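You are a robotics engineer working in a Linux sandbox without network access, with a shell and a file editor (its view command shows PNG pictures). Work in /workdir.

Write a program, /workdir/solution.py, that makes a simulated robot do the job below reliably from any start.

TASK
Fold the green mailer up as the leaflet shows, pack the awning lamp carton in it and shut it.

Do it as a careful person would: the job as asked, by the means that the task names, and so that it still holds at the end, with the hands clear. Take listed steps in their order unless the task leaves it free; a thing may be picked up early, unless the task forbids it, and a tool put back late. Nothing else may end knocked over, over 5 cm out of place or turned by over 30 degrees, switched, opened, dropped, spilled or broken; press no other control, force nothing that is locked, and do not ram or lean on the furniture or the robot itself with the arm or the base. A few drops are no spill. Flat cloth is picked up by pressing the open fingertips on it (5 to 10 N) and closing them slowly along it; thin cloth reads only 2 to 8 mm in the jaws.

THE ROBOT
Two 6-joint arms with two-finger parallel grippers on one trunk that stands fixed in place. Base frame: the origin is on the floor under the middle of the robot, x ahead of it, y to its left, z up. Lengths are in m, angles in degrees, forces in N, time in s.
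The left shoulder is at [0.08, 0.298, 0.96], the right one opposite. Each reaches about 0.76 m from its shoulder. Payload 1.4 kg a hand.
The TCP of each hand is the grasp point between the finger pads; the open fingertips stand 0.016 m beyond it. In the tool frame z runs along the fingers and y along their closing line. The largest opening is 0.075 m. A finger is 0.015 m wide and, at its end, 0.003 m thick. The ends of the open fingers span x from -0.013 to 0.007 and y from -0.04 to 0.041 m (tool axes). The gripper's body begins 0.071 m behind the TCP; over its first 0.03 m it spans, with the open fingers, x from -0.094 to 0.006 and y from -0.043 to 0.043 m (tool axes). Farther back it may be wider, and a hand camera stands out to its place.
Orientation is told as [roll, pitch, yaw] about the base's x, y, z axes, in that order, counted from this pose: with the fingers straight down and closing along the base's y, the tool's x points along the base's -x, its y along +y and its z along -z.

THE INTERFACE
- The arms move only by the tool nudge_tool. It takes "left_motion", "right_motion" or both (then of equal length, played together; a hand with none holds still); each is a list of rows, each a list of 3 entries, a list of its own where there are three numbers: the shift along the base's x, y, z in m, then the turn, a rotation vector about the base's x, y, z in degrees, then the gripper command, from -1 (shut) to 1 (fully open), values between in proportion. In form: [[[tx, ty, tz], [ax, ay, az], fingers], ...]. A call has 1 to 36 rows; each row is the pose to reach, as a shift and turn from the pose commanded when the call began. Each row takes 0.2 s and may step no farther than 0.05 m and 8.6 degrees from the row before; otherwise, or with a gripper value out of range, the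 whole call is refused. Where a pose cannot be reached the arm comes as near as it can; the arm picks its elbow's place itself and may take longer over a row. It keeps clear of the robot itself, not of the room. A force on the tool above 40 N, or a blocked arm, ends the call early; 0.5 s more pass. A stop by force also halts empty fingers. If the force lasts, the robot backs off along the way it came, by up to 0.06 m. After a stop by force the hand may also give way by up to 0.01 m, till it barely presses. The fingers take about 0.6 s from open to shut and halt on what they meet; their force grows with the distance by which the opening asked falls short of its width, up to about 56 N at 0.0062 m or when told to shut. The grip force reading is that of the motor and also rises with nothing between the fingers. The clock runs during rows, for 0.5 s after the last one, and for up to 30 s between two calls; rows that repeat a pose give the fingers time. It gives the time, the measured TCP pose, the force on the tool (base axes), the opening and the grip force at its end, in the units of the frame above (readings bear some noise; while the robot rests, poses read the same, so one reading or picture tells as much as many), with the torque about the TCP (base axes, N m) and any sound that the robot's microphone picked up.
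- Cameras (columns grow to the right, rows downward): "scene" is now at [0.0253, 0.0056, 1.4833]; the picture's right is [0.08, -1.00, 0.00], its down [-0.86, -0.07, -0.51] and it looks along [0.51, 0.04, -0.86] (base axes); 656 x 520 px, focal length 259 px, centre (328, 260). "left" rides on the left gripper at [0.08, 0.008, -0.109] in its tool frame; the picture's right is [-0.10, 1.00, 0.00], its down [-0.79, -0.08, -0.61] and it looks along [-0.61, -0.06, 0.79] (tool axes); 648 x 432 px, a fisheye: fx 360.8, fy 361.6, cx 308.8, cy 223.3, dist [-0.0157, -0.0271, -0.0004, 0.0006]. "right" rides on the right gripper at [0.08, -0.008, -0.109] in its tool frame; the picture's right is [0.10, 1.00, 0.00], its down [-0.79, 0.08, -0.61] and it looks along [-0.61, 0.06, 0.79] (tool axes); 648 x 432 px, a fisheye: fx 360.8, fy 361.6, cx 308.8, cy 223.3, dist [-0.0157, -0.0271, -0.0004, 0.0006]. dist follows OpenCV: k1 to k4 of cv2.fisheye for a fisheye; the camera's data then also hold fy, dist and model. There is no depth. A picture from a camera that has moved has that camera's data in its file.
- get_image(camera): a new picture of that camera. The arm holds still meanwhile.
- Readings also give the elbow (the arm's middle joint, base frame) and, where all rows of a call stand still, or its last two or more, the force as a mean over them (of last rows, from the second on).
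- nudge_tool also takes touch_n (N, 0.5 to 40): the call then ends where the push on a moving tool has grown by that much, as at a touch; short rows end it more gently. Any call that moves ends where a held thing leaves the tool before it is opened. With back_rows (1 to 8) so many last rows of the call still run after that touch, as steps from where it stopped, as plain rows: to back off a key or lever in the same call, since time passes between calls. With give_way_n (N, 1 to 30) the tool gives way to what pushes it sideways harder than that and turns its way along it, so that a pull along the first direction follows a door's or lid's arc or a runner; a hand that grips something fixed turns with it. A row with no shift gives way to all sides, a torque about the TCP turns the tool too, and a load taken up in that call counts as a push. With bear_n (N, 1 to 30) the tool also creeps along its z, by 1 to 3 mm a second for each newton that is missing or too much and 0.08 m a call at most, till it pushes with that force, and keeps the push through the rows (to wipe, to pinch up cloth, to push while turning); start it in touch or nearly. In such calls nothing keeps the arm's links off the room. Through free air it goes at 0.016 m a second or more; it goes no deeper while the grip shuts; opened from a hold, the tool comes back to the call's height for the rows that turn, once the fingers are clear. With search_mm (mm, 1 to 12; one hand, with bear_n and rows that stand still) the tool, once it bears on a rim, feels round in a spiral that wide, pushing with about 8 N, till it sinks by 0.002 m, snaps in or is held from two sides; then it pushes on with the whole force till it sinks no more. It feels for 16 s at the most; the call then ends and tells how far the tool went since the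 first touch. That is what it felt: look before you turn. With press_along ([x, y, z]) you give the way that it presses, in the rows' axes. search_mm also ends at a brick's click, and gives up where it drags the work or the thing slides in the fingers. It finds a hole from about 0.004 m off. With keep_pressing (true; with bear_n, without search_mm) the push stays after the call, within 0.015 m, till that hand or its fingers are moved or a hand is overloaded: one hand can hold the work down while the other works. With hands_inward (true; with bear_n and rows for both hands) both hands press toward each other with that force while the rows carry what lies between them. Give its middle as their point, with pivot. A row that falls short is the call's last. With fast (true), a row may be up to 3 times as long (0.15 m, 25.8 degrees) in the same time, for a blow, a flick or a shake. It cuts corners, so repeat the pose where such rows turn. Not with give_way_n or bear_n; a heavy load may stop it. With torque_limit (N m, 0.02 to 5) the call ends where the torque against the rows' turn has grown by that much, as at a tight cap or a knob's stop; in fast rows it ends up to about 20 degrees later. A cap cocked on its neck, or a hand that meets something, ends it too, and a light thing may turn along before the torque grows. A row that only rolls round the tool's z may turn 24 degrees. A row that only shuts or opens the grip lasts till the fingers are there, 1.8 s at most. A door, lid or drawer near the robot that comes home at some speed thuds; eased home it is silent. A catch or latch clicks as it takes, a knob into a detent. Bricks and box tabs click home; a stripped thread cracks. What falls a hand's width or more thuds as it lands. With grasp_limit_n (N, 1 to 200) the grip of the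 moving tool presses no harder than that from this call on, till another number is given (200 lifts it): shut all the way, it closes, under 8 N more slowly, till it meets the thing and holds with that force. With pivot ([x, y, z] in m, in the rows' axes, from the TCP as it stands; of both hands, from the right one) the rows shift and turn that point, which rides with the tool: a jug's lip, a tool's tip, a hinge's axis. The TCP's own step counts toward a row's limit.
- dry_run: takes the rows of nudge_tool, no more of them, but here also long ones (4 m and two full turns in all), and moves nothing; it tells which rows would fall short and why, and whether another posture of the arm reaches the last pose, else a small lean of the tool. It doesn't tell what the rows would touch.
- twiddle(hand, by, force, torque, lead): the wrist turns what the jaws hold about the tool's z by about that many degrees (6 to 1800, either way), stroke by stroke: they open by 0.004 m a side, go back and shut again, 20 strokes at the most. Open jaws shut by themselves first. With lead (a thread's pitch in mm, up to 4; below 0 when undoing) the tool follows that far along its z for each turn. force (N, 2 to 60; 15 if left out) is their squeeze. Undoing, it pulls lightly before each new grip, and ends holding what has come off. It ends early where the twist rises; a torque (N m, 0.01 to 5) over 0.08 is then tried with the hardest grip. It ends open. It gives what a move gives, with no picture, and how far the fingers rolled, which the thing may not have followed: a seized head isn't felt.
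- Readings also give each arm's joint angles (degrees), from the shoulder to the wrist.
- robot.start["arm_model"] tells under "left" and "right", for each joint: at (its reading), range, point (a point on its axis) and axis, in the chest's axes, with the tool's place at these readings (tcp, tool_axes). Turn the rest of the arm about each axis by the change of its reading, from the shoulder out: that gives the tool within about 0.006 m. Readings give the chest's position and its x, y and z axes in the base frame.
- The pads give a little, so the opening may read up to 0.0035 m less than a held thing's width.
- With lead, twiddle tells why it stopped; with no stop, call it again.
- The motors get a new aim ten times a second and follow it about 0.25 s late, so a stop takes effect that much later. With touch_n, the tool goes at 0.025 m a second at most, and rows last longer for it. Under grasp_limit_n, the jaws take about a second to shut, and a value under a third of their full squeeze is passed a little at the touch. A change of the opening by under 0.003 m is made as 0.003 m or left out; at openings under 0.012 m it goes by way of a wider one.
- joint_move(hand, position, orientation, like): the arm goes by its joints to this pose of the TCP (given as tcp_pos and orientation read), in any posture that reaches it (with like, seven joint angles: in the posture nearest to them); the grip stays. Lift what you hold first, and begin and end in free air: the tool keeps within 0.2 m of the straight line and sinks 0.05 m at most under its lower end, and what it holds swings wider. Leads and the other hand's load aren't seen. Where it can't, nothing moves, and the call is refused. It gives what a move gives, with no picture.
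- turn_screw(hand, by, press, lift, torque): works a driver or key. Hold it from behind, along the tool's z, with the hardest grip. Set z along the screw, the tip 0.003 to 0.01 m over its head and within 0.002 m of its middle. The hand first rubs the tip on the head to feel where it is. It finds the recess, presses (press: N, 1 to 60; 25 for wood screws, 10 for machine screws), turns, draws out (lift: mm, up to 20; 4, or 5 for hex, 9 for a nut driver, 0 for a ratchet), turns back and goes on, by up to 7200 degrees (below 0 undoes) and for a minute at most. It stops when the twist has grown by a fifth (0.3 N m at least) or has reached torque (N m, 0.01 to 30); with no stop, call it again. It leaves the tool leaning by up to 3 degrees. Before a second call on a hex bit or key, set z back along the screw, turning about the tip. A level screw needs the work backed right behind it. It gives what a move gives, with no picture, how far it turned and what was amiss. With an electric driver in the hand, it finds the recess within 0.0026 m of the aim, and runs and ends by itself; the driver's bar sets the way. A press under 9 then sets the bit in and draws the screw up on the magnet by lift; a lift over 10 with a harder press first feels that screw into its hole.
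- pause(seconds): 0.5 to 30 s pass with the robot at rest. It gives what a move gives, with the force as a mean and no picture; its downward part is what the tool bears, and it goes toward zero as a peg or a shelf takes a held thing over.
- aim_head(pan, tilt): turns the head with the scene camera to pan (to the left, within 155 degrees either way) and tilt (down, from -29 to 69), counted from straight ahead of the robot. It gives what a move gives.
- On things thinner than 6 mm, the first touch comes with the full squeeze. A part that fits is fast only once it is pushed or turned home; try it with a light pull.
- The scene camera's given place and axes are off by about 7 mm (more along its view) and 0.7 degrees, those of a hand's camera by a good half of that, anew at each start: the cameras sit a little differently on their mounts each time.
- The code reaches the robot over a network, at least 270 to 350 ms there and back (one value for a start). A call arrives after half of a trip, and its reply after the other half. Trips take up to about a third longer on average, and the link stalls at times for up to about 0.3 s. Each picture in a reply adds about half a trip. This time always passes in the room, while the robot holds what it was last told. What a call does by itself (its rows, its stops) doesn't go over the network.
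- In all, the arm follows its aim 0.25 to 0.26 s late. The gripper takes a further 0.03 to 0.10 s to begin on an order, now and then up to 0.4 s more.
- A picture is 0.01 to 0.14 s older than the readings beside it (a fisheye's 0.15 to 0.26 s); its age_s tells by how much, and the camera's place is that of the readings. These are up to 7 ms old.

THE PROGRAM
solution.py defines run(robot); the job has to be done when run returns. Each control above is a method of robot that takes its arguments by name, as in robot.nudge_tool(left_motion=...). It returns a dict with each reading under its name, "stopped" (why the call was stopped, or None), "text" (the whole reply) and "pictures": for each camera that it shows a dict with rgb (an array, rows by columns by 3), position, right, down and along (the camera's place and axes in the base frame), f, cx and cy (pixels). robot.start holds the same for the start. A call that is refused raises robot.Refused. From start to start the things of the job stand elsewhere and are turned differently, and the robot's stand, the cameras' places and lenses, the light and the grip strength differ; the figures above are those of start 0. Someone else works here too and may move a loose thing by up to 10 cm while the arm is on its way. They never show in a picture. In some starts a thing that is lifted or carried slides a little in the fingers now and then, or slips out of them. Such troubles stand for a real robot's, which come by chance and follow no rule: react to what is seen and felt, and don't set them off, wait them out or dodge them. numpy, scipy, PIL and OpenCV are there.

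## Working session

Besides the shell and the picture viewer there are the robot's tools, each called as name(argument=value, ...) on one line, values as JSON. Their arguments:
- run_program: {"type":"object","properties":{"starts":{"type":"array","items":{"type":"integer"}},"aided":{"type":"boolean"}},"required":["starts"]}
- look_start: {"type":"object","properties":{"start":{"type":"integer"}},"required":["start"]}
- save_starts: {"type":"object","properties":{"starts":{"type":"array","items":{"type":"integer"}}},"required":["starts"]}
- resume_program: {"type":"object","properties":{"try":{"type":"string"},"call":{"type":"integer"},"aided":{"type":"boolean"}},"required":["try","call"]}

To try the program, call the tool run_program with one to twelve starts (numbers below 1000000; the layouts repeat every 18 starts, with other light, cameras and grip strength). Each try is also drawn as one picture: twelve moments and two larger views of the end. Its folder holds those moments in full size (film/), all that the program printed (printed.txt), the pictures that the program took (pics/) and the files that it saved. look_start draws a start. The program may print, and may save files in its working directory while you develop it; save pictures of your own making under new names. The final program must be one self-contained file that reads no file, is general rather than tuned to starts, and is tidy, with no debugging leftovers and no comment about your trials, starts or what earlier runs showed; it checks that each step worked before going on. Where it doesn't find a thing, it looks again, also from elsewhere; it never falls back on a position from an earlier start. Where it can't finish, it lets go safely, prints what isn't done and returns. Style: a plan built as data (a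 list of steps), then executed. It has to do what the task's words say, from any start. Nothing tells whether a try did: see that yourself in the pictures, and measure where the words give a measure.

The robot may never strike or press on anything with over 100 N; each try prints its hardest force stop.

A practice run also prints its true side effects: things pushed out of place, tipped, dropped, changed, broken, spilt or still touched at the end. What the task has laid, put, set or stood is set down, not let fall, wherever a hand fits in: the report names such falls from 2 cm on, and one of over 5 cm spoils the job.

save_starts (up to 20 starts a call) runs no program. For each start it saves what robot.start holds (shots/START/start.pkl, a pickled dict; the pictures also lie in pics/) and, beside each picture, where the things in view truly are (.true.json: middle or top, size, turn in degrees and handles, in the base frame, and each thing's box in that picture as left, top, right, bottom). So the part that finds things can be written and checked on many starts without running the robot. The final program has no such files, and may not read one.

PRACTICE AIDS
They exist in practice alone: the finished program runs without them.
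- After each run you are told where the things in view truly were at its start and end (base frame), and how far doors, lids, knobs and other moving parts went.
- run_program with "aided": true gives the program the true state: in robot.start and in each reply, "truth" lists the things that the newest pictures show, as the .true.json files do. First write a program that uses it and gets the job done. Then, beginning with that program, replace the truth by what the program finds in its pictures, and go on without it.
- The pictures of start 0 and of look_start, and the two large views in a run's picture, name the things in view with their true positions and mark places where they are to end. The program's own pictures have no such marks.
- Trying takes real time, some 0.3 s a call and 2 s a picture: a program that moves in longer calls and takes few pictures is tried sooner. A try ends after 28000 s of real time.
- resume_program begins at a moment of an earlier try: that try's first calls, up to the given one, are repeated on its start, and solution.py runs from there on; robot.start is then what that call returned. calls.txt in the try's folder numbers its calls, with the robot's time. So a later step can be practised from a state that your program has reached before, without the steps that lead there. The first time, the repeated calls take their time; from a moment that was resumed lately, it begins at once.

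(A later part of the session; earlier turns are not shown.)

```bash
cd /workdir; cat exp/steps.py
```

```text
def crease(name, angles={}):
    """A panel's crease in the mailer's frame: a point on it, and its direction."""
    parent, point, axis, _ = PANELS[name]
    M = fold(angles)[parent]
    return apply(M, vec(*point, CARD / 2)), M[:3, :3] @ vec(*axis, 0)


def steps(a, b, size):
    return np.linspace(a, b, int(np.ceil(abs(b - a) / size)) + 1)[1:]


def along(w, distance):
    return w.but(shift=distance * w.T[:3, 2])


def slack(w):
    return w.but(push=(0, 0, 0), twist=(0, 0, 0))


def place_at(x, y, yaw):
    return pose(rz(np.radians(yaw)), (x, y, 0.74))


def rim_planes(outline):
    corners = cv2.convexHull(np.float32(outline))[:, 0].astype(float)
    edges = np.roll(corners, -1, 0) - corners
    normals = edges[:, ::-1] * (1, -1) / np.linalg.norm(edges, axis=1, keepdims=True)
    return normals, np.sum(normals * corners, 1)


RIMS = {name: rim_planes(panel[3]) for name, panel in PANELS.items()}


def beside(name, points):
    """How far outside a panel's rim points of the flat blank lie; below 0 on the panel."""
    return (points[:, :2] @ RIMS[name][0].T - RIMS[name][1]).max(1)


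def card_clearance(placed, points):
    """How far points lie from the nearest panel."""
    local = {name: apply(inverse(M), points) for name, M in placed.items()}
    return np.min([np.hypot(np.maximum(beside(name, p), 0), p[:, 2] - CARD / 2) for name, p in local.items()], 0) - CARD / 2


def room(job, arm, w, placed=None, whole=False):
    """How much room an arm has at a way: to its joints' limits, the robot's body, the table, the other arm and the card."""
    q, turning = solve(arm.side, job.box @ w.T)
    read, other = q - arm.offset + arm.strain(q, w.carried(job.box)), job.other(arm)
    centres, as_read = balls(arm.side, q, w.opening), balls(arm.side, read, w.opening)
    radius = BALL_RADIUS - (0 if whole else WORKING)
    found = [0.15 * min(turning, (read - JOINT_LOW).min(), (JOINT_HIGH - read).min(), 1.35 - abs(q[4])), body_clearance(arm.side, as_read),
             (centres[:, 2] - radius - job.box[2, 3]).min(), arm_clearance(as_read, balls(other.side, other.aim, other.opening)),
             arm_clearance(centres, balls(other.side, other.joints + other.offset, other.opening))]
    if placed:
        found.append((card_clearance(placed, apply(inverse(job.box), centres)) - radius).min())
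    return min(found)


def first_with_room(job, arm, options, make, need=0.012):
    """The first option whose ways leave the arm room enough, else the one that leaves most.
    `make` gives an option's ways, each with the crease angles that have changed by then."""
    rooms = []
    for option in options:
        rooms.append(min(room(job, arm, w, fold({**job.angle, **angles})) for w, angles in make(option)))
        if rooms[-1] >= need:
            break
    if max(rooms) < need or len(rooms) > 1: print('   option', int(np.argmax(rooms)), 'of', len(options), round(max(rooms), 3))
    return options[int(np.argmax(rooms))]


def by_joints(job, arm, a, b):
    """Ways from one way to another with the tool's place going straight and the wrist's joints turning evenly."""
    qa, qb = (solve(arm.side, job.box @ w.T)[0] for w in (a, b))
    count = int(max(gap(a.T, b.T)[0] / 0.045, np.abs(qb - qa).max() / 0.135)) + 1
    return [Way(pose(job.box[:3, :3].T @ forward(arm.side, qa + t * (qb - qa))[:3, :3], a.toward(b, t).T[:3, 3]),
                a.toward(b, t).opening) for t in np.arange(1, count + 1) / count]


def travel(job, arm, goal):
    """Takes the hand through free air, by the shortest of some detours that keeps it clear of everything."""
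    if goal.opening < arm.opening - 0.01:
        job.go(arm, slack(job.now(arm)).but(opening=goal.opening), grip=200)
    here, placed = slack(job.now(arm)), fold(job.angle)

    def lifted(w, height, shift):
        return w.but(shift=UP * max(0, height - w.T[2, 3]) + shift)

    shifts = [vec(0, 0, 0), -0.05 * AWAY, 0.07 * arm.out - 0.03 * AWAY, 0.04 * AWAY]
    routes = [[here, lifted(here, h, a), lifted(goal, h, b), goal] for h in (0.08, 0.12, 0.16, 0.2, 0.25) for a in shifts for b in shifts]
    routes.sort(key=lambda r: sum(gap(a.T, b.T)[0] for a, b in zip(r, r[1:])))
    ends = [(w.T[:3, 3], room(job, arm, w, placed, True)) for w in (here, goal)]
    best, most = None, -np.inf
    for route in routes:
        path, spare = [w for a, b in zip(route, route[1:]) for w in by_joints(job, arm, a, b)], 0.0
        for w in path:
            need = min([0.025] + [free - 0.002 + 0.15 * np.linalg.norm(w.T[:3, 3] - p) for p, free in ends])
            spare = min(spare, room(job, arm, w, placed, True) - need)
            if spare <= most:
                break
        if spare > most:
            best, most = path, spare
        if most == 0:
            break
    if most < 0 or min(f for _, f in ends) < 0.005: print('   travel spare', round(most, 3), [round(f, 3) for _, f in ends])
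    job.go(arm, *best, step=0.047, degrees=8.2)


def park(job, arm):
    job.refresh()
    travel(job, arm, way(vec(0.3, -0.46 * MIRROR[arm.side], 0.95), leaning(vec(-1, 0, 0), 0, vec(-1, 0, 0)), OPEN).carried(inverse(job.box)))


def pry_way(name, option, z, lean, push=(0, 0, 0), opening=OPEN, inward=0.0):
    """The open hand over a flat panel, one fingertip just short of its crease and the other just beyond its end."""
    root, out, length, camera = STARTS[name]
    a = np.radians(option[1])
    return way(root + (length + 0.006 - OPEN + inward) * out + (z + 0.006 * abs(np.sin(a))) * UP, leaning(out, lean, camera) @ ry(-a), opening, -out, push=push)


def pry_option(job, arm, name):
    return first_with_room(job, arm, [(tilt, slant) for tilt in (38, 33) for slant in range(0, 41, 4)], lambda o: [
        (pry_way(name, o, z, lean, -f * UP), {}) for z, lean, f in ((0.06, 3, 0), (0, 3, 0), (0, 3, 11), (0, -o[0], 11), (0.04, -o[0], 0))])


def pry(job, arm, name, again=3):
    """Starts a flat panel: one finger holds its root down, the other lifts its end by friction."""
    job.refresh()
    _, out, length, _ = STARTS[name]
    stiff = name == "front"
    option, variant = pry_option(job, arm, name), 1 if stiff else job.memo.get('variant', 0)

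    def at(*args, **more):
        return pry_way(name, option, *args, **more)

    def tilted(leans, push, inward):
        return [at(CARD + 0.0025 * np.sin(np.radians(max(0, -a))), a, push, length, inward).but(opening=0) for a in leans]

    level = 3.0
    travel(job, arm, at(0.05, level))
    job.look(arm)
    job.go(arm, at(0.022, level), step=0.02)
    job.look(arm)
    force = min(PP['press'] if stiff else 11, *(0.054 / give(job, arm, at(0, a), UP) for a in (level, -option[0])))
    press = -force * UP
    for _ in range(2):
        if job.go(arm, at(0.009, level), *[at(CARD, level, t * press) for t in (0, 0.2, 0.45, 0.7, 1, 1)], step=0.0035, must=False):
            break
    job.show('landed')
    if variant == 0:
        job.go(arm, *[at(CARD, a, press, length - 0.003, 0.003) for a in (1.2, 1.2, 0.6, 0.6)], grip=200)
        caught = job.go(arm, *tilted([0, -1.5, -4], press, 0.005), grip=round(0.42 * force, 1), must=False)
    else:
        caught = job.go(arm, *tilted([*np.arange(level, -2, -0.4), -2.8, -4], press, 0.003), grip=round(0.42 * force, 1), must=False)
    job.show('caught')
    if caught and arm.opening > 0.6 * length:
        job.go(arm, *tilted(np.linspace(-4, -option[0], 11), press - stiff * PP['push'] * out, 0.004), grip=round(0.42 * force + stiff * PP['more'], 1), must=False)
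    print('   press', round(force, 1), option, variant)
    job.show('tilted')
    here = job.now(arm).but(opening=OPEN)
    here = here.but(shift=(OPEN - arm.opening + 0.004) / 2 * np.sign(here.T[:3, 1] @ out) * here.T[:3, 1])
    job.go(arm, here.but(push=0.5 * here.push * UP), slack(here).but(shift=0.005 * UP), slack(here).but(shift=0.04 * UP), at(0.07, -10), grip=200)
    job.show('pried')
    job.refresh()
    if job.angle[name] < 8 and again:
        job.memo['variant'] = 1 - variant
        return pry(job, arm, name, again - 1)
    job.expect(job.angle[name] > 8, 'pry')


# Where a flat panel is started: a point on its crease, the way to its end, its length, and the camera's side.
STARTS = {"front": (vec(-0.035, -HALF_V, 0), -AWAY, 0.0629, -RIGHT),
          **{f"{side} inner": (s * INNER_U * RIGHT, s * RIGHT, 0.061, -AWAY) for side, s in MIRROR.items()},
          **{f"{side} back ear": (vec(s * EAR_U, 0.093, 0), s * RIGHT, 0.0624, -AWAY) for side, s in MIRROR.items()},
          **{f"{side} wing": (vec(s * WING_U, 0.208, 0), s * RIGHT, 0.0542, -AWAY) for side, s in MIRROR.items()}}


def hold(job, arm, spot, postures, force=10, against=(0, 0, 0), opening=0, ahead={}):
    """Presses the floor down with the fingertips; a posture is (bearing of the camera from the robot's side outward, lean)."""
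    job.refresh()

    def make(posture):
        toward, camera = (np.sin(a) * arm.out - np.cos(a) * AWAY for a in np.radians((posture[0], posture[-1] if posture[2:] else posture[0])))
        return way(spot + 0.004 * UP, leaning(toward, posture[1], camera), opening)

    w = make(first_with_room(job, arm, postures, lambda p: [(make(p), ahead), (make(p).but(shift=0.08 * UP), {})]))
    force = min(force, 0.15 / np.abs(arm.strain(solve(arm.side, job.box @ w.T)[0], w.but(push=-UP).carried(job.box))).max())
    travel(job, arm, w.but(shift=0.07 * UP))
    job.look(arm)
    job.go(arm, w.but(shift=0.016 * UP, pace=0.025), w.but(pace=GENTLE), *[w.but(push=-f * force * UP) for f in (0.05, 0.15, 0.3, 0.5, 0.7, 0.85, 1)],
           w.but(push=force * (0.12 * vec(*against) - UP)))
    arm.holding = arm.wanted()
    job.show('holds')


def let_go(job, arm):
    arm.holding = None
    here = job.now(arm)
    free = slack(here)
    top = first_with_room(job, arm, [free.but(shift=h * UP + d * (arm.out - AWAY)) for h in (0.12, 0.09, 0.06) for d in (0, 0.02)], lambda w: [(w, {})])
    job.go(arm, here.but(push=0.5 * here.push), free, free.but(shift=0.03 * UP), top)


def spring(name, angle, start=0.0):
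    """The moment with which a crease resists when it is folded on from where it rested."""
    length = {"front": 0.38, "back": 0.38, "lid": 0.35, "flap": 0.33, "ear": 0.058, "outer": 0.133, "top": 0.127, "wing": 0.12, "inner": 0.127}
    sense = np.sign(angle - start)
    bent = sense * angle - max(sense * start, 0.59 * (sense * angle - 15))
    return sense * STIFFNESS * length[name.split()[-1]] * np.radians(bent + min(5, bent))


STIFFNESS = 1.0
FINGER_PROFILE = np.array([(-0.07, -0.094, 0.027), (-0.055, -0.075, 0.025), (-0.033, -0.045, 0.016), (-0.0111, -0.026, 0.0073), (0.016, -0.0076, 0.0025)])
SHUT_FINGERS = np.array([(x, side * np.interp(z, *FINGER_PROFILE[:, [0, 2]].T), z - TIP) for z in np.linspace(-0.07, 0.016, 44)
                         for x in np.linspace(np.interp(z, *FINGER_PROFILE[:, :2].T), 0.006, 9) for side in (-1, 1)]
                        + [(x, y, z - TIP) for x in np.linspace(-0.094, 0.006, 6) for y in (-0.043, 0.043) for z in (-0.071, -0.08, -0.09)])


def behind(names, angles, point, R, sense=1):
    """Where the tip of shut fingers is when they touch panels from outside, as near to a point of the first as can be."""
    placed = fold(angles)
    tip, normal = apply(placed[names[0]], point), sense * placed[names[0]][:3, 2]
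    sunk = 0.0
    for name in names:
        points = apply(inverse(placed[name]), tip + SHUT_FINGERS @ R.T)
        sunk = max([sunk, *CARD / 2 + sense * (points[beside(name, points) < 0, 2] - CARD / 2)])
    return tip - sunk * normal, normal


def fold_along(job, arm, at, stages, fine, most=2.8, gain=1.0):
    """Follows a course in stages; `at` gives a loaded way and the direction in which it advances.
    Where the hand trails, the card is stiffer than thought, and it pushes harder."""

    def scaled(x):
        w, onward = at(x)
        return w.but(push=w.push + (gain - 1) * (w.push @ onward) * onward)

    for a, b in zip(stages, stages[1:]):
        ways = list(map(scaled, steps(a, b, fine)))
        for _ in range(3):
            if not job.go(arm, *ways, step=0.015, must=False):
                job.show('cut short')
                return
            goal, onward = at(b)
            short, force = (goal.T - inverse(job.box) @ arm.measured())[:3, 3] @ onward, goal.push @ onward
            J = onward @ job.box[:3, :3].T @ jacobian(arm.side, arm.joints + arm.offset)[:3]
            missing = short / (J / JOINT_STIFFNESS @ J)
            job.show('stage'); print('      to', round(b), 'short', round(short * 1e3, 1), 'model', round(force, 1), 'gain', round(gain, 2), 'missing', round(missing, 1), 'dq', np.degrees(arm.aim - arm.joints).round(), job.reply[arm.side + '_wrist_force'])
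            gain = np.clip(gain + np.clip(missing, -2, 2) * force / (force ** 2 + 6), 0.8, most)
            if short < 0.008 or gain >= most:
                break
            ways = [job.now(arm).toward(scaled(b), 0.5), scaled(b)]


def sweep(job, arm, name, near, far, postures, to, also=(), wait=0, slant=0):
    """Shut fingers get behind a panel and fold it. They touch at `near`, or toward `far` while the table is in the way."""
    job.refresh()
    pivot, axis = crease(name, job.angle)

    def at(angle, R, loaded=True):
        R = R @ ry(-np.radians(slant) * (angle - start) / (to - start))
        angles = {**job.angle, name: angle}
        edge = end_at(angle)
        lowest = 0.005 + (0.85 * (end_at(min(angle, 60))[2] - end_at(start)[2]) if angle < 90 and flat else 0)
        for t in np.linspace(0, 1, 25):
            aimed = vec(*near, 0) * (1 - t) + t * vec(*far, 0)
            tip, normal = behind((name, *also), angles, aimed, R)
            if tip[2] >= lowest:
                break
        on_edge = np.clip(normal @ R[:, 2] / -0.3, 0, 1)
        toward = unit(normal - 0.65 * on_edge * (normal @ R[:, 2]) * R[:, 2])
        lever = max(np.cross(tip + on_edge * (edge - tip) - pivot, toward) @ axis, 0.03)
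        return way(np.maximum(tip, (-1, -1, 0.004)), R, 0, push=loaded * toward * spring(name, angle, start) / lever)

    def end_at(angle):
        return apply(fold({**job.angle, name: angle})[(name, *also)[-1]], vec(*far, 0))

    start = job.angle[name]
    M = fold(job.angle)[name]
    outward = M[:3, :3] @ unit(vec(*far, 0) - vec(*near, 0))
    flat = M[2, 2] > 0.85
    aside = unit(outward * (1, 1, 0)) if flat else unit(0.6 * outward - M[:3, 2] * (1, 1, 0))
    k = first_with_room(job, arm, range(len(postures)), lambda k: [w for R in [postures[k]] for w in (
        (at(start, R).but(shift=0.018 * aside), {}), (at(start, R).but(shift=0.018 * aside + 0.05 * UP), {}),
        *[(at(a, R), {name: a}) for a in np.linspace(start, to, 5)])], need=0.012)
    R = postures[k]
    under = at(start, R, False)
    travel(job, arm, under.but(shift=0.018 * aside + 0.05 * UP))
    job.look(arm)
    approach = [under.but(shift=a * aside + b * UP, pace=c) for a, b, c in ((0.018, 0.015, STEADY), (0.013, 0.003, GENTLE), (0, 0, 0.006))]
    if flat:
        approach = slip_under(under, aside)
    job.go(arm, *approach, *[at(a, R) for a in steps(start, start + 20, 7)], step=0.015)
    job.show('started')
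    fold_along(job, arm, lambda a: (at(a, R), unit(at(a, R).push)), [start + 20, *np.arange(to, start + 40, -35)[::-1]], 7)
    job.show('swept')
    if wait:
        job.note(job.robot.pause(seconds=wait))
    rest = rest_after(to) - 10
    free = at(rest, R, False)
    job.go(arm, *[at(a, R, False) for a in steps(to, rest, 25)], along(free, -0.03).but(shift=0.01 * UP), along(free, -0.04).but(shift=0.06 * UP), step=0.02)
    job.show('left')


def slanted(R, slants):
    return [R @ ry(-np.radians(a)) for a in slants]


# The course of a roll: all three creases together, the outer wall, the hand's lean, its push inward and down.
ROLL = np.array([(100, 30, 55, 0.3, 0), (140, 55, 55, 0.5, 0), (158, 72, 48, 1.2, 0.3), (178, 91, 30, 2.2, 0.8),
                 (205, 91, 18, 1, 1.8), (235, 91, 0, 0, 2), (270, 91, 0, 0, 2)])


def roll(job, arm, stay, v=-0.012):
    """One finger rolls the inner wall over the ears and down while the other raises the outer wall; then they squeeze it home."""
    job.refresh()
    names = outer, top, inner = [f"{arm.side} {n}" for n in ("outer", "top", "inner")]
    s, first = MIRROR[arm.side], vec(*(job.angle[n] for n in names))
    start = first.sum()

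    def course(turned):
        return [np.interp(turned, ROLL[:, 0], column) for column in ROLL.T[1:]]

    def angles(turned):
        rise, done = course(turned)[0], min(1, (turned - start) / max(20, 150 - start))
        return dict(zip(names, (1 - done) * first * turned / start + done * vec(rise, (turned - rise) / 2, (turned - rise) / 2)))

    def at(turned, slant, loaded=True):
        _, lean, inward, down = course(turned)
        R, placed = leaning(arm.out, lean, -AWAY) @ ry(-np.radians(slant)), fold(angles(turned))
        tip = behind([inner], angles(turned), vec(s * (INNER_U + 0.044), v, 0), R)[0]
        across = R[:, 1] * np.sign(R[:, 1] @ arm.out)
        to_wall = -apply(inverse(placed[outer]), tip)[2] / min(-1e-3, placed[outer][:3, 2] @ across)
        opening = np.interp(turned, (145, 165), (OPEN, min(OPEN, to_wall)))
        return way(tip, R, opening, -arm.out, push=-loaded * (inward * arm.out + down * UP))

    slant = first_with_room(job, arm, range(6, 35, 4), lambda g: [(at(start, g).but(shift=0.02 * arm.out), {})] + [
        (at(a, g), angles(a)) for a in (140, 160, 200, 235, 270)])
    beside_it = at(start, slant, False).but(shift=0.02 * arm.out)
    travel(job, arm, beside_it.but(shift=0.02 * arm.out + 0.03 * UP))
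    job.look(arm)
    job.go(arm, beside_it, *[at(a, slant) for a in steps(start, 180, 7)], step=0.015, grip=20)
    job.show('over')
    job.go(arm, *[at(a, slant) for a in steps(180, 225, 6)], step=0.015)
    job.show('half')
    job.go(arm, *[at(a, slant) for a in steps(225, 270, 6)], *[at(270, slant).but(opening=0)] * 3, step=0.015)
    job.show('squeezed')
    job.expect(0.004 < arm.opening < 0.015, 'roll')
    job.go(arm, *[at(270, slant).but(opening=0, push=-3 * UP)] * 2, grip=200)
    if not stay:
        unpinch(job, arm)


def slip_under(under, aside):
    """Ways by which shut fingers come down beside a raised edge and slide under it along the table."""
    low = under.but(shift=-0.002 * UP)
    return [under.but(shift=0.018 * aside + 0.015 * UP, pace=STEADY), low.but(shift=0.015 * aside, pace=GENTLE),
            low.but(shift=0.015 * aside, push=-1.5 * UP), low.but(push=-UP - aside, pace=0.005)]


def unpinch(job, arm):
    arm.holding = None
    here = slack(job.now(arm))
    job.go(arm, here, here.but(opening=0.03), here.but(opening=0.03), along(here, -0.06).but(opening=0.03, shift=0.02 * UP), grip=200)
    job.show('let go')


def give(job, arm, w, direction):
    """How far the soft joints let the tool yield for each newton from a direction."""
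    J = jacobian(arm.side, solve(arm.side, job.box @ w.T)[0])[:3]
    return np.linalg.norm((J / JOINT_STIFFNESS) @ J.T @ job.box[:3, :3] @ direction)


def relax(job, arm):
    """Takes the sideways strain out of an arm."""
    here = job.now(arm)
    job.go(arm, here.but(shift=(inverse(job.box) @ arm.measured() - here.T)[:3, 3] * (0.8, 0.8, 0)), step=0.01)


def rest_after(angle):
    return 0.59 * max(0, angle - 15)


def stand_by(job, arm):
    """Lifts a hand and takes it aside, out of the other's way."""
    job.refresh()
    if arm.holding:
        let_go(job, arm)
    travel(job, arm, way(0.24 * arm.out - 0.04 * AWAY + 0.15 * UP, leaning(arm.out - AWAY, 25, 0.3 * arm.out - AWAY), OPEN))


def pinching(name, angles, slant, opening=0.0, deep=0.024, aside=0.0):
    """A hand whose jaws have a side panel's end between them; with slant the wrist lies toward the robot."""
    root, out, length, camera = STARTS[name]
    M = fold(angles)[name]
    return way(apply(M, root + (length - deep) * out + aside * AWAY + CARD / 2 * UP), M[:3, :3] @ aim(-out, camera) @ ry(-np.radians(slant)), opening)


def pinch(job, arm, around, low=False):
    """Takes a panel between the jaws; one that lies low is scooped up."""
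    around = around.but(opening=0.056 if low else 0.036)
    aside = unit(-around.T[:3, 2] * (1, 1, 0)) if low else -around.T[:3, 2]
    travel(job, arm, around.but(shift=0.03 * aside + 0.04 * UP if low else 0.07 * aside))
    job.look(arm)
    if low:
        lowest = around.T[2, 3] + TIP * around.T[2, 2] - 0.03 * abs(around.T[2, 1]) - 0.007 * abs(around.T[2, 0])
        around = around.but(shift=(0.002 - lowest) * UP)
        job.go(arm, *slip_under(around, aside))
    else:
        job.go(arm, along(around, -0.04), around, step=0.02)
    job.go(arm, *[around.but(opening=0)] * 3, grip=200)
    job.show('pinched')
    job.expect(0.0005 < arm.opening < 0.006, 'pinch')
    job.refresh()


def drag(job, arm, name, goal):
    """Takes a started panel and draws the flat blank to a place by it."""
    job.refresh()
    moved = inverse(job.box) @ goal
    angle, slant = first_with_room(job, arm, [(a, g) for g in range(0, 41, 5) for a in (45, 52, 60)], lambda o: [
        (pinching(name, {**job.angle, name: o[0]}, o[1], 0.056).but(shift=h * UP).carried(M), {}) for h in (0, 0.04) for M in (np.eye(4), moved)])
    pinch(job, arm, pinching(name, {**job.angle, name: angle}, slant), True)
    shift_to(job, arm, goal)
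    here, out = slack(job.now(arm)).but(opening=0.05), STARTS[name][1]
    job.go(arm, here, here.but(shift=0.025 * out + 0.015 * UP), here.but(shift=0.03 * out + 0.04 * UP))
    job.show('let go')


def shift_to(job, arm, goal):
    for _ in range(3):
        job.refresh()
        if gap(job.box, goal)[0] < 0.008 and gap(job.box, goal)[1] < 0.035:
            break
        job.go(arm, job.now(arm).carried(inverse(job.box) @ goal), step=0.02)
        job.show('dragged')
    job.refresh()


def ear_hold(name, angles, slant, opening, deep=0.0):
    """A hand about a back ear, its fingers slanting from the ear's length toward the wall's top."""
    M, s = fold(angles)[name], MIRROR[name.split()[0]]
    a = np.radians(slant)
    R = M[:3, :3] @ aim(vec(-s * np.cos(a), -np.sin(a), 0), vec(s * np.sin(a), -np.cos(a), 0))
    return way(apply(M, vec(s * (EAR_U + 0.04), HALF_V + 0.03, CARD / 2)) + (0.008 + deep) * R[:, 2], R, opening)


def raise_back(job, arm, stay, wait=0, goal=None):
    """Pinches a back ear and turns the back wall up by it; to stay, presses the ear down on the floor."""
    job.refresh()
    name, start = arm.side + " back ear", dict(job.angle)

    def angles(t, option):
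        return {**start, "back": (1 - t) * start["back"] + t * option[0], name: start[name] + min(1, 2 * t) * (option[1] - start[name])}

    def at(t, option, loaded=True):
        moment = spring("back", angles(t, option)["back"], start["back"])
        w = ear_hold(name, angles(t, option), option[2], 0)
        press = -loaded * stay * min(1, 4 * t) * (0.25 + 0.75 * t ** 6) * min(STAND, 0.055 / give(job, arm, w, UP)) * UP
        return w.but(push=press, twist=loaded * RIGHT * moment * (1 - stay * t ** 6) + np.cross(-0.05 * arm.out, press))

    options = [(wall, ear, slant) for wall in ((90,) if stay else (91, 84, 77, 70, 60, 50)) for ear in ((min(start[name], 88), 80, 72) if stay else (90, 60, 35)) for slant in (range(48, 31, -4) if stay else range(56, -9, -8))]
    option = first_with_room(job, arm, options, lambda o: [
        (along(at(0, o), -0.06).but(opening=0.04), {}), (at(0, o).but(opening=0.04), {}), (at(1, o), angles(1, o))], need=0.008 if stay else 0.012)
    print('   stroke', option)
    pinch(job, arm, at(0, option, False))
    path = [at(t, option) for t in steps(0, 1, 0.05)]
    job.go(arm, *path, path[-1], step=0.015)
    job.show('stands')
    arm.holding = arm.wanted() if stay else None
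    if not stay:
        if wait:
            job.note(job.robot.pause(seconds=wait))
        rest = max(0, (rest_after(option[0]) * (1 + wait / 240) - start["back"]) / (option[0] - start["back"]))
        job.go(arm, *[at(t, option, False) for t in steps(1, rest, 0.15)], step=0.015)
        unpinch(job, arm)


STAND = 16
PP = dict(press=14, push=3.5, more=2.6)
PP.update({k[1:]: v for k, v in SIM.P.items() if k[0] == '_'} if SIM else {})
```

```bash
cd /workdir; cat exp/m6.py exp/job.py exp/z2.py src/model.py src/motion.py
```

```text
def leave(job,arm): let_go(job,arm); park(job,arm)
def plan(job):
    s=job.memo.setdefault('side','left' if job.box[1,3]>0 else 'right'); L=job.arms[s]; R=job.other(L); o=L.out; m=MIRROR[s]; t=R.side
    if 'variant' not in job.memo: job.memo['variant']=SIM.P.get('variant',0) if SIM else int(job.robot.start['pictures']['scene']['f']*10)%2
    W=(SIM and SIM.P.get('W')) or globals().get('WORK',(0.41,0.17,-90)); W=(W[0],-m*W[1],W[2] if m<0 else -180-W[2]); W1=(job.memo.setdefault('x1',min(W[0],max(0.295,job.box[0,3]))),*W[1:])
    across=[(b,l) for l in (25,35,45) for b in (90,70,50,30)]; far=[(b,l) for l in (40,35,46) for b in (90,70,50,30)]
    def flap(a): g=MIRROR[a.side]; return (sweep,a,a.side+' outer',(g*0.158,-0.005),(g*0.238,-0.005),slanted(leaning(a.out,45,-AWAY),range(8,41,4)),92,(a.side+' top',a.side+' inner'))
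    def front_ear(a): g=MIRROR[a.side]; return (sweep,a,a.side+' front ear',(g*0.148,-0.1),(g*0.166,-0.1),[leaning(a.out,l,c) for l in (15,25,35,5) for c in (a.out,a.out-0.5*AWAY,a.out-AWAY)],168)
    def back_ear(a): g=MIRROR[a.side]; return (sweep,a,a.side+' back ear',(g*0.147,0.093),(g*0.1665,0.093),slanted(leaning(a.out,40,-AWAY),range(0,41,4)),170)
    def back_ear_up(a): g=MIRROR[a.side]; return (sweep,a,a.side+' back ear',(g*0.147,0.105),(g*0.1665,0.105),[leaning(-AWAY+k*a.out,l,-AWAY+c*a.out) for l in (25,35) for k in (0,0.5) for c in (0,1,5)],168)
    def holder(a,u=0.05,v=-0.015,f=14,against=(0,0,0)): return (hold,a,u*a.out+v*AWAY,across,f,against)
    return [(park,R),(pry,L,s+' inner'),(drag,L,s+' inner',place_at(*W1)),                                  #0..2
      (pry,L,s+' back ear'),(pry,L,t+' back ear'),(pry,L,t+' inner'),(stand_by,L),                          #3..6
      holder(R,0.03,0.05),back_ear(L),(stand_by,R),holder(L,0.02,0.05),back_ear(R),(stand_by,L),            #7..12
      holder(R,0.05,-0.03),(raise_back,L,False),(raise_back,L,False,30),(leave,R),                          #13..16
      (drag,L,s+' inner',place_at(*W)),(pry,L,'front',PP.get('again',3)),(stand_by,L),                                        #17..19
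      (hold,R,-0.05*o+0.014*AWAY,far,17),
      (sweep,L,'front',(-m*0.01,-0.116),(-m*0.01,-0.1285),[leaning(-AWAY,l,o) for l in (35,30,25,20,15,10)],140,(),30,38),   #21
      front_ear(L),flap(L),(stand_by,R),(hold,L,0.02*o-0.005*AWAY,across,18),front_ear(R),flap(R),(let_go,L),               #22..28
      (raise_back,L,True),(roll,R,True),                                                                     #29..30
      (unpinch,L),(roll,L,False),(park,L),(unpinch,R),(park,R)]
def main(job):
    P=plan(job); a,b=(SIM and SIM.P.get('range')) or globals().get('RANGE',(0,99))
    if SIM and a>0: park(job,job.arms['left']); park(job,job.arms['right'])
    for k,(f,*args) in list(enumerate(P))[a:b]:
        print('==',k,f.__name__,args[0].side,args[1] if len(args)>1 and isinstance(args[1],str) else ''); f(job,*args)
import pickle
np.set_printoptions(precision=4, suppress=True, linewidth=170)
_out=open('log.txt','w')
def print(*a): _out.write(' '.join(map(str,a))+'\n'); _out.flush()
SIM=globals().get('SIM')
GRID=[vec(0,0,0,a,b,c)*np.pi/180 for a in sorted(np.arange(-7.5,7.6,1.5),key=abs) for b in sorted(np.arange(-7.5,7.6,1.5),key=abs) for c in (0,-4,4)]
SHORT={'front wall':'front','back wall':'back','lid':'lid','tuck flap':'flap'}
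for _s in SIDES:
    SHORT.update({_s+' front ear':_s+' front ear',_s+' back ear':_s+' back ear',_s+' outer wall':_s+' outer',_s+' wall top':_s+' top',_s+' inner wall':_s+' inner',_s+' lid wing':_s+' wing'})
ABBR={n:''.join(w[0] for w in n.split()).upper() if ' ' in n else n for n in PANELS}
class Failed(Exception): pass
class Job(Rig):
    def __init__(self,robot):
        super().__init__(robot); self.angles={n:0.0 for n in PANELS if n!='floor'}; self.when={}; self.calls=0; self.log=[]; self.states={}; self.seen=set(); self.t0=time.time(); self.memo={}; self.shown={}
        self.truth(robot.start); self.box=self.true_box; self.angle=dict(self.angles)
        if not (SIM and SIM.P.get('blind')) and 'STATE' not in globals():
            for s,a in self.arms.items(): a.mount=fit_mount(View(robot.start['pictures'][s]),s,0.075)[0]
        if 'STATE' in globals():
            st=pickle.loads(STATE)
            for s,a in self.arms.items(): a.__dict__.update(st.pop(s)); a.holding=a.holding and Way(**a.holding)
            self.__dict__.update(st)
    def truth(self,r):
        for t in r.get('truth') or []:
            n=t['name'][13:]
            if t['name']=='green mailer': self.true_box=pose(rz(np.radians(t['yaw'])),[t['centre'][0],t['centre'][1],0.74]); self.tilt=(t['tilt'],round(t['centre'][2]*1e3-741.5))
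            elif n in SHORT: self.angles[SHORT[n]]=t['now']; self.when[SHORT[n]]=self.calls
            elif 'carton' in t['name']: self.carton=t
    def state(self): return pickle.dumps({**{s:{**vars(a),'holding':a.holding and vars(a.holding)} for s,a in self.arms.items()},**{k:getattr(self,k) for k in ('calls','seen','box','angle','angles','true_box','memo')}})
    def note(self,r):
        (super().note(r) if 'left_opening' in r else None); self.truth(r); self.calls+=1; self.states[self.calls]=self.state()
        extra=[l for l in r['text'].split('\n') if l.strip() and not l.startswith(('left_','right_','chest','head','time_s','stops so far','left joints','right joints'))]
        if extra and not r.get('pictures'): print('   TEXT',self.calls,' '.join(extra)[:230])
        self.log.append(dict(call=self.calls,want={s:a.want for s,a in self.arms.items()},offset={s:a.offset for s,a in self.arms.items()},r=r,box=self.true_box,angles=dict(self.angles)))
    def go(self,arm,*ways,step=FAST,degrees=0,must=True,**kw):
        ways=[w.but(pace=min(w.pace,step)) for w in ways]
        for w in ways:
            q,room=solve(arm.side,self.box@w.T)
            if room<0 and not SIM: print('   NO ROOM',arm.side,np.degrees(q).round()); break
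        o=self.other(arm)
        if o.holding and not o.push.any(): h=o.holding; self.move({o:[h.but(push=t*h.push,twist=t*h.twist) for t in (0.3,0.6,0.85,1)]})
        ok=self.move({arm:[w.carried(self.box) for w in ways]},**kw); self.expect(ok or not must,'stopped'); return ok
    def expect(self,ok,what):
        if not ok: raise Failed(what)
    def now(self,arm): return arm.wanted().carried(inverse(self.box))
    def tips(self,arm):
        T=inverse(self.true_box)@(SIM.body(arm.side+'T') if SIM else arm.measured())
        return apply(T,vec(0,0,TIP))
    def show(self,tag,**kw):
        if not SIM and globals().get('PICS') and tag not in ('tilted','pinched','caught','landed','narrowed','stage'):
            for c in PICS: self.note(self.robot.get_image(camera=c))
        B=self.true_box
        print(f"[{self.calls}] {tag} {self.reply['time_s']:.0f}s @{B[0,3]*1e3:.0f},{B[1,3]*1e3:.0f},{np.degrees(np.arctan2(B[1,0],B[0,0])):.0f}"+(f' tilt{self.tilt}' if self.tilt[0] or abs(self.tilt[1])>1 else ''),
              ' '.join(f"{s[0]}{(self.tips(a)*1e3).round().astype(int).tolist()}w{a.opening*1e3:.0f}".replace(' ','') for s,a in self.arms.items() if self.tips(a)[2]<0.2),
              ' '.join(f'{ABBR[k]}={v:.0f}' for k,v in self.angles.items() if abs(v-self.shown.get(k,0))>2.5))
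        if SIM and SIM.P.get('contacts'): print('      ',' '.join(f'{a}|{b}:{f:.1f}' for (a,b),f in sorted(SIM.contacts().items(),key=lambda x:-x[1])[:12] if f>0.4 and 'carton' not in a).replace('left','L').replace('right','R'))
        self.shown={k:v if abs(v-self.shown.get(k,0))>2.5 else self.shown.get(k,0) for k,v in self.angles.items()}
        if SIM and SIM.P.get('film'): SIM.film.append((tag,SIM.shot(**{**SIM.P.get('view',{}),**kw})))
    def look(self,arm):
        s=arm.side
        if SIM and SIM.P.get('blind'):
            self.note(self.robot.pause(seconds=0.2)); self.box=self.true_box; self.angle=dict(self.angles); e=SIM.P.get('err',0)
            arm.offset=solve(s,pose(p=SIM.rng.normal(0,e,3))@SIM.body(s+'T'))[0]-arm.joints; return
        r=self.robot.get_image(camera=s); self.note(r); V=View(r['pictures'][s]); self.box=self.true_box; self.angle=dict(self.angles)
        first=s not in self.seen; self.seen.add(s); q=arm.joints; M=arm.mount; dq0=arm.offset; C0=inverse(arm.measured()@M)@self.box; x0=np.zeros(6)
        if first:
            k=best_overlap(V,[nudged(x)@C0 for x in GRID],fold(self.angle))
            F=Fit([(V,lambda x:nudged(x)@C0)],lambda x:self.angle,[0.015]*3+[0.07]*3,GRID[k],reaches=(24,16,10,6))
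            x0=solve(s,self.box@inverse(nudged(F.x)@C0)@inverse(M))[0]-q-dq0
        F=Fit([(V,lambda x:inverse(forward(s,q+dq0+x)@M)@self.box)],lambda x:self.angle,np.radians([1,1,1,2,2,2])*(3 if first else 0.6),x0,reaches=(20,12,6,3))
        before=arm.measured()
        if F.count>30: arm.offset=dq0+F.x
        print('   look',s,F.count,round(F.rms,2),np.degrees(arm.offset).round(1),'moved',(self.box[:3,:3].T@(arm.measured()-before)[:3,3]*1000).round(1))
        self.states[self.calls]=self.state()
    def refresh(self): self.box=self.true_box; self.angle=dict(self.angles)
def run(robot):
    job=Job(robot)
    try: main(job)
    except Failed as e: job.show('FAILED '+str(e))
    except Exception:
        import traceback; print(traceback.format_exc())
    if not SIM: pickle.dump(dict(log=job.log,states=job.states),open('log.pkl','wb')); print('real',round(time.time()-job.t0))
    return job
def lift(job, arm, name, kind, force=14, push=2.5):
    job.refresh()
    _, out, length, _ = STARTS[name]
    option = pry_option(job, arm, name)
    def at(*args, **more): return pry_way(name, option, *args, **more)
    def tilted(leans, push, inward, opening=0):
        return [at(CARD + 0.0025 * np.sin(np.radians(max(0, -a))), a, push, opening or length, inward).but(opening=opening) for a in leans]
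    def log(t): print(f"    {t:.0f} front={job.angles['front']:.1f} w{arm.opening*1e3:.1f} g{arm.squeeze:.0f} F{job.reply['left_wrist_force']} dq{np.degrees(arm.aim-arm.joints).round().astype(int)} tip{(job.tips(arm)*1e3).round()} x{job.true_box[0,3]*1e3:.0f}")
    level = 3.0
    travel(job, arm, at(0.05, level)); job.look(arm)
    job.go(arm, at(0.022, level), step=0.02); job.look(arm)
    press = -force * UP
    job.go(arm, at(0.009, level), *[at(CARD, level, t * press) for t in (0, 0.2, 0.45, 0.7, 1, 1)], step=0.0035, must=False)
    log(3)
    job.go(arm, *tilted([*np.arange(level, -2, -0.4), -2.8, -4], press, 0.003), grip=round(0.42 * force, 1), must=False)
    log(-4); w = arm.opening
    if w > 0.04:
        leans = np.linspace(-4, -option[0], 19)[1:]
        if kind == 'A':
            job.go(arm, *[tilted([-4], press - t * push * out, 0.003)[0] for t in (0.4, 0.7, 1)]); log(-4)
            job.go(arm, *tilted([-4, -4], press - push * out, 0.003), grip=7.5); log(-4)
        for k in range(0, 18, 3):
            ok = job.go(arm, *(tilted(leans[k:k + 3], press - push * out, 0.003) if kind == 'A' else tilted(leans[k:k + 3], press, 0.003)), must=False)
            log(leans[k + 2])
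            if not ok or job.angles['front'] < 2: break
    here = job.now(arm).but(opening=OPEN)
    here = here.but(shift=(OPEN - arm.opening + 0.004) / 2 * np.sign(here.T[:3, 1] @ out) * here.T[:3, 1])
    job.go(arm, here.but(push=0.5 * here.push * UP), slack(here).but(shift=0.005 * UP), slack(here).but(shift=0.04 * UP), at(0.07, -10), grip=200)
    job.show('pried')
    job.refresh()
    return job.angle[name] > 8
def main(job):
    L, R = job.arms['left'], job.arms['right']
    kinds = 'ABA' if job.box[1, 3] > 0.25 else 'BAA'
    for kind in kinds:
        print('==', kind)
        if lift(job, L, 'front', kind): break


# The mailer's frame: origin on the table under the middle of its floor, u to the right, v toward the lid, z up.
CARD = 0.003
HALF_U, HALF_V, WALL = 0.1083, 0.0665, 0.063
EAR_U, WING_U, TOP_U, INNER_U, END_U = 0.105, 0.0965, 0.1713, 0.1782, 0.2392
LID_V, FLAP_V, END_V = 0.1294, 0.2591, 0.3153


def both_halves(points):
    return points + [(-u, v) for u, v in points[::-1]]


def make_panels():
    """name: (parent, point on the crease, direction of the crease, outline in the flat blank)"""
    panels = {
        "floor": (None, (0, 0), (1, 0), both_halves([(HALF_U, -HALF_V), (HALF_U, HALF_V)])),
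        "front": ("floor", (0, -HALF_V), (-1, 0), both_halves(
            [(0.003, -0.119), (0.008, -0.1225), (0.0108, -LID_V), (EAR_U, -LID_V), (EAR_U, -HALF_V)])),
        "back": ("floor", (0, HALF_V), (1, 0), both_halves([(EAR_U, HALF_V), (EAR_U, LID_V)])),
        "lid": ("back", (0, LID_V), (1, 0), both_halves([(WING_U, LID_V), (WING_U, FLAP_V)])),
        "flap": ("lid", (0, FLAP_V), (1, 0), both_halves(
            [(0.0925, FLAP_V), (0.0918, 0.299), (0.0888, 0.3065), (0.083, 0.3122), (0.075, END_V)])),
    }
    ear = [(EAR_U, 0.0695), (0.162, 0.0695), (0.1674, 0.0745), (0.1674, 0.1118), (0.145, 0.1243), (EAR_U, 0.1272)]
    wing = [(WING_U, 0.133), (0.106, 0.1343), (0.1175, 0.1408), (0.131, 0.155), (0.141, 0.170), (0.1507, 0.188),
            (0.1507, 0.233), (WING_U, 0.2527)]
    for side, s in MIRROR.items():
        def add(name, parent, crease, outline):
            panels[f"{side} {name}"] = (parent, (s * crease, 0), (0, -s), [(s * u, v) for u, v in outline])
        add("front ear", "front", EAR_U, [(u, -v) for u, v in ear])
        add("back ear", "back", EAR_U, ear)
        add("outer", "floor", HALF_U, [(HALF_U, -HALF_V), (TOP_U, -HALF_V), (TOP_U, HALF_V), (HALF_U, HALF_V)])
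        add("top", f"{side} outer", TOP_U, [(TOP_U, -0.0635), (INNER_U, -0.0635), (INNER_U, 0.0635), (TOP_U, 0.0635)])
        add("inner", f"{side} top", INNER_U, [(INNER_U, -0.0632), (END_U, -0.0602), (END_U, 0.0602), (INNER_U, 0.0632)])
        add("wing", "lid", WING_U, wing)
    return panels


PANELS = make_panels()


def fold(angles):
    """Where each panel of the flat blank gets to, for crease angles in degrees."""
    placed = {"floor": np.eye(4)}
    for name, (parent, point, axis, _) in PANELS.items():
        if parent:
            R, pivot = turn(vec(*axis, 0) * np.radians(angles.get(name, 0.0))), vec(*point, CARD / 2)
            placed[name] = placed[parent] @ pose(R, pivot - R @ pivot)
    return placed


def trace_outline(outline, step=0.005):
    """Points along an outline with the outward direction at each, and the closed outline in short pieces."""
    corners = np.array(outline, float)
    following = np.roll(corners, -1, 0)
    sense = np.sign(np.sum(corners[:, 0] * following[:, 1] - corners[:, 1] * following[:, 0]))
    points, outward, ring = [], [], []
    for a, b in zip(corners, following):
        n, d = max(1, round(np.linalg.norm(b - a) / step)), unit(b - a)
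        points += [a + (b - a) * (i + 0.5) / n for i in range(n)]
        outward += [sense * vec(d[1], -d[0])] * n
        ring += [a + (b - a) * i / n for i in range(0, n, 3)]
    return [np.column_stack([x, np.full(len(x), z)]) for x, z in ((points, CARD / 2), (outward, 0), (ring, CARD / 2))]


OUTLINES = {name: trace_outline(panel[3]) for name, panel in PANELS.items()}


UP, RIGHT, AWAY = vec(0, 0, 1), vec(1, 0, 0), vec(0, 1, 0)
OPEN, TIP = 0.075, 0.0155
FAST, STEADY, GENTLE = 0.047, 0.015, 0.004
JOINT_FRICTION = np.radians([0.4, 0.88, 0.95, 1.05, 0.95, 1.0])
JOINT_STIFFNESS = vec(75, 75, 75, 13, 13, 10)


class Way:
    """A point on a hand's way: the tool's pose, the opening, the force and moment with which the fingertips push,
    and the longest row by which it is approached."""

    def __init__(self, T, opening, push=(0, 0, 0), twist=(0, 0, 0), pace=FAST):
        self.T, self.opening, self.push, self.twist, self.pace = T, opening, vec(*push), vec(*twist), pace

    def carried(self, M):
        return self.but(T=M @ self.T, push=M[:3, :3] @ self.push, twist=M[:3, :3] @ self.twist)

    def but(self, shift=(0, 0, 0), **changes):
        return Way(**{**vars(self), "T": pose(p=shift) @ self.T, **changes})

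    def toward(self, other, t):
        return Way(blend(self.T, other.T, t), other.opening if other.opening == 0 else
                   (1 - t) * self.opening + t * other.opening,
                   (1 - t) * self.push + t * other.push, (1 - t) * self.twist + t * other.twist)


def way(tip, R, opening, finger=None, **more):
    """The fingertips' middle at `tip`, or the inner edge of the end of the finger that lies toward `finger`."""
    across = 0 if finger is None else np.sign(R[:, 1] @ finger) * opening / 2
    return Way(pose(R, tip - R @ vec(0, across, TIP)), opening, **more)


def leaning(toward, degrees, camera):
    """Tool axes with the wrist leaning from the vertical toward a level direction."""
    a = np.radians(degrees)
    return aim(-np.sin(a) * unit(toward) - np.cos(a) * UP, camera)


def about(point, axis, degrees):
    R = turn(unit(axis) * np.radians(degrees))
    return pose(R, point - R @ point)


class Arm:
    """One arm: what it was told, what it reads, and how its true joint angles differ from those."""

    def __init__(self, side, reply):
        self.side, self.out = side, MIRROR[side] * RIGHT
        self.offset, self.holding = np.zeros(6), None
        self.note(reply)
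        self.asked = self.opening
        self.restart(reply)

    def note(self, reply):
        self.joints = solve(self.side, read_pose(reply, self.side))[0]
        self.opening, self.squeeze = reply[self.side + "_opening"], reply[self.side + "_gripper_force"]

    def restart(self, reply):
        self.command, self.want, self.aim = read_pose(reply, self.side), self.joints, self.joints
        self.lead, self.push, self.twist = np.zeros(6), np.zeros(3), np.zeros(3)

    def catch_up(self):
        """Infers what the arm is commanded to, after the robot has cut a motion short."""
        self.want, self.push, self.twist = self.joints, np.zeros(3), np.zeros(3)
        self.aim = self.joints + JOINT_FRICTION * self.lead
        self.command = forward(self.side, self.aim)

    def measured(self):
        return forward(self.side, self.joints + self.offset)

    def wanted(self):
        return Way(forward(self.side, self.want + self.offset), self.asked, self.push, self.twist)

    def command_for(self, goal):
        """The pose to command so that the soft joints, against their friction, bring the tool to the goal."""
        q = np.clip(solve(self.side, goal.T)[0] - self.offset, JOINT_LOW, JOINT_HIGH)
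        self.lead = np.clip(self.lead + (q - self.want) / np.radians(0.25), -1, 1)
        self.want, self.asked, self.push, self.twist = q, goal.opening, goal.push, goal.twist
        self.aim = np.clip(q + JOINT_FRICTION * self.lead + self.strain(q, goal), JOINT_LOW, JOINT_HIGH)
        return forward(self.side, self.aim)

    def strain(self, q, goal):
        """How far the joints yield under the push of a way."""
        wrench = np.r_[goal.push, goal.twist + np.cross(TIP * goal.T[:3, 2], goal.push)]
        return jacobian(self.side, q).T @ wrench / JOINT_STIFFNESS if wrench.any() else 0.0


class Rig:
    """The robot's two arms."""

    def __init__(self, robot):
        self.robot, self.reply = robot, robot.start
        self.arms = {side: Arm(side, robot.start) for side in SIDES}

    def note(self, reply):
        self.reply = reply
        for arm in self.arms.values():
            arm.note(reply)
            if reply["stopped"]:
                arm.restart(reply)

    def other(self, arm):
        return self.arms["left" if arm.side == "right" else "right"]

    def move(self, ways, grip=None):
        """Takes each arm through its list of ways, given in the base frame; tells whether it got through unstopped."""
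        count = max(map(len, ways.values()))
        ways = {arm: [arm.wanted()] + path + path[-1:] * (count - len(path)) for arm, path in ways.items()}
        rows = {arm: [] for arm in ways}
        last = {arm: arm.command for arm in ways}

        def parts(pairs, length, angle):
            return max(int(max(d / length, np.degrees(a) / angle)) + 1 for d, a in (gap(A, B) for A, B in pairs))

        for k in range(count):
            n = parts([(path[k].T, path[k + 1].T) for path in ways.values()], min(p[k + 1].pace for p in ways.values()), 8)
            for i in range(n):
                goals = {arm: arm.command_for(path[k].toward(path[k + 1], (i + 1) / n)) for arm, path in ways.items()}
                m = parts([(last[arm], goals[arm]) for arm in ways], 0.049, 8.4)
                for arm in ways:
                    rows[arm] += [(blend(last[arm], goals[arm], (j + 1) / m), arm.asked) for j in range(m)]
                last = goals
        for k in range(0, max(map(len, rows.values())), 36):
            motions = {"grasp_limit_n": grip} if grip else {}
            for arm in ways:
                C, arm.command = arm.command, rows[arm][k:k + 36][-1][0]
                motions[arm.side + "_motion"] = [
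                    [(T[:3, 3] - C[:3, 3]).tolist(), np.degrees(rotvec(T[:3, :3] @ C[:3, :3].T)).tolist(),
                     float(np.clip(2 * opening / OPEN - 1, -1, 1))] for T, opening in rows[arm][k:k + 36]]
            self.note(self.robot.nudge_tool(**motions))
            if self.reply["stopped"]:
                return False
            if "out of reach" in self.reply["text"]:
                for arm in ways:
                    arm.catch_up()
                return False
        return True
```

```bash
cd /workdir; ls sim tools runs | head -100; wc -l sim/*.py; cat tools/bx.sh tools/rs.sh tools/sum.sh; ls runs/030*
```

```text
runs:
002_start0
003_start0
004_start11
004_start4
004_start7
006_start22
006_start4
006_start40
006_start58
007_start22
007_start4
007_start40
008_start13
008_start14
008_start4
008_start7
010_start22
010_start25
010_start4
010_start40
010_start43
010_start58
010_start61
010_start7
010_start79
011_start25
011_start43
011_start7
012_start22
012_start25
012_start4
012_start7
013_start0
013_start25
013_start3
013_start43
013_start7
014_start0
014_start3
015_start13
015_start2
015_start4
015_start40
016_start13
016_start2
016_start4
016_start40
017_start13
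017_start16
017_start2
017_start22
017_start4
018_start0
018_start13
018_start14
018_start2
018_start3
019_start0
019_start13
019_start14
019_start4
019_start7
020_start22
020_start3
020_start4
020_start40
021_start25
021_start43
021_start7
022_start13
022_start25
022_start7
023_start13
023_start25
023_start31
023_start7
023_start9
024_start25
025_start25
026_start25
027_start0
027_start22
027_start25
027_start31
028_start25
029_start25
030_start0
030_start18
030_start21
030_start3

sim:
run.py
states.json
world.py

tools:
build.sh
bx.sh
   15 sim/run.py
  200 sim/world.py
  215 total
#!/bin/bash
# usage: bx.sh out.py files...
o=$1; shift; cd /workdir; cat src/kin.py src/cam.py src/model.py src/body.py src/fit.py src/mount.py src/motion.py exp/job.py "$@" > $o
#!/bin/bash
# usage: rs.sh try call "extra python" files... : build solution.py for resume_program
t=$1; c=$2; x=$3; shift; shift; shift; cd /workdir; tools/bx.sh solution.py "$@"
python3 - <<P
import pickle
st=pickle.load(open('runs/$t/log.pkl','rb'))['states'][$c]
open('solution.py','a').write('\nSTATE='+repr(st)+"\nPICS=('scene',)\n$x\n")
P
#!/bin/bash
# usage: sum.sh prog "opts" starts... : one line per start
p=$1; o=$2; shift; shift; rm -f /tmp/o[0-9]*.txt; echo "$@" | tr ' ' '\n' | xargs -P2 -I{} sh -c "python3 /workdir/sim/run.py $p {} $o > /tmp/o{}.txt 2>&1"
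for s in "$@"; do f=/tmp/o$s.txt; if grep -q "FAILED\|Traceback" $f; then echo "$s FAIL $(grep '^==' $f | tail -1) | $(grep 'TEXT' $f | grep -v click | tail -1 | cut -c12-100) | $(grep 'FAILED\|Error' $f | tail -1 | cut -c1-110)"; else echo "$s ok clicks=$(grep -c click $f) $(grep '^END' $f | cut -c1-170) $(grep '^sim' $f | cut -c1-9)"; fi; done
runs/030_start0:
calls.txt
film
film.png
log.pkl
log.txt
pics
printed.txt
solution.py

runs/030_start18:
calls.txt
film
film.png
log.pkl
log.txt
pics
printed.txt
solution.py

runs/030_start21:
calls.txt
film
film.png
log.pkl
log.txt
pics
printed.txt
solution.py

runs/030_start3:
calls.txt
film
film.png
log.pkl
log.txt
pics
printed.txt
solution.py
```

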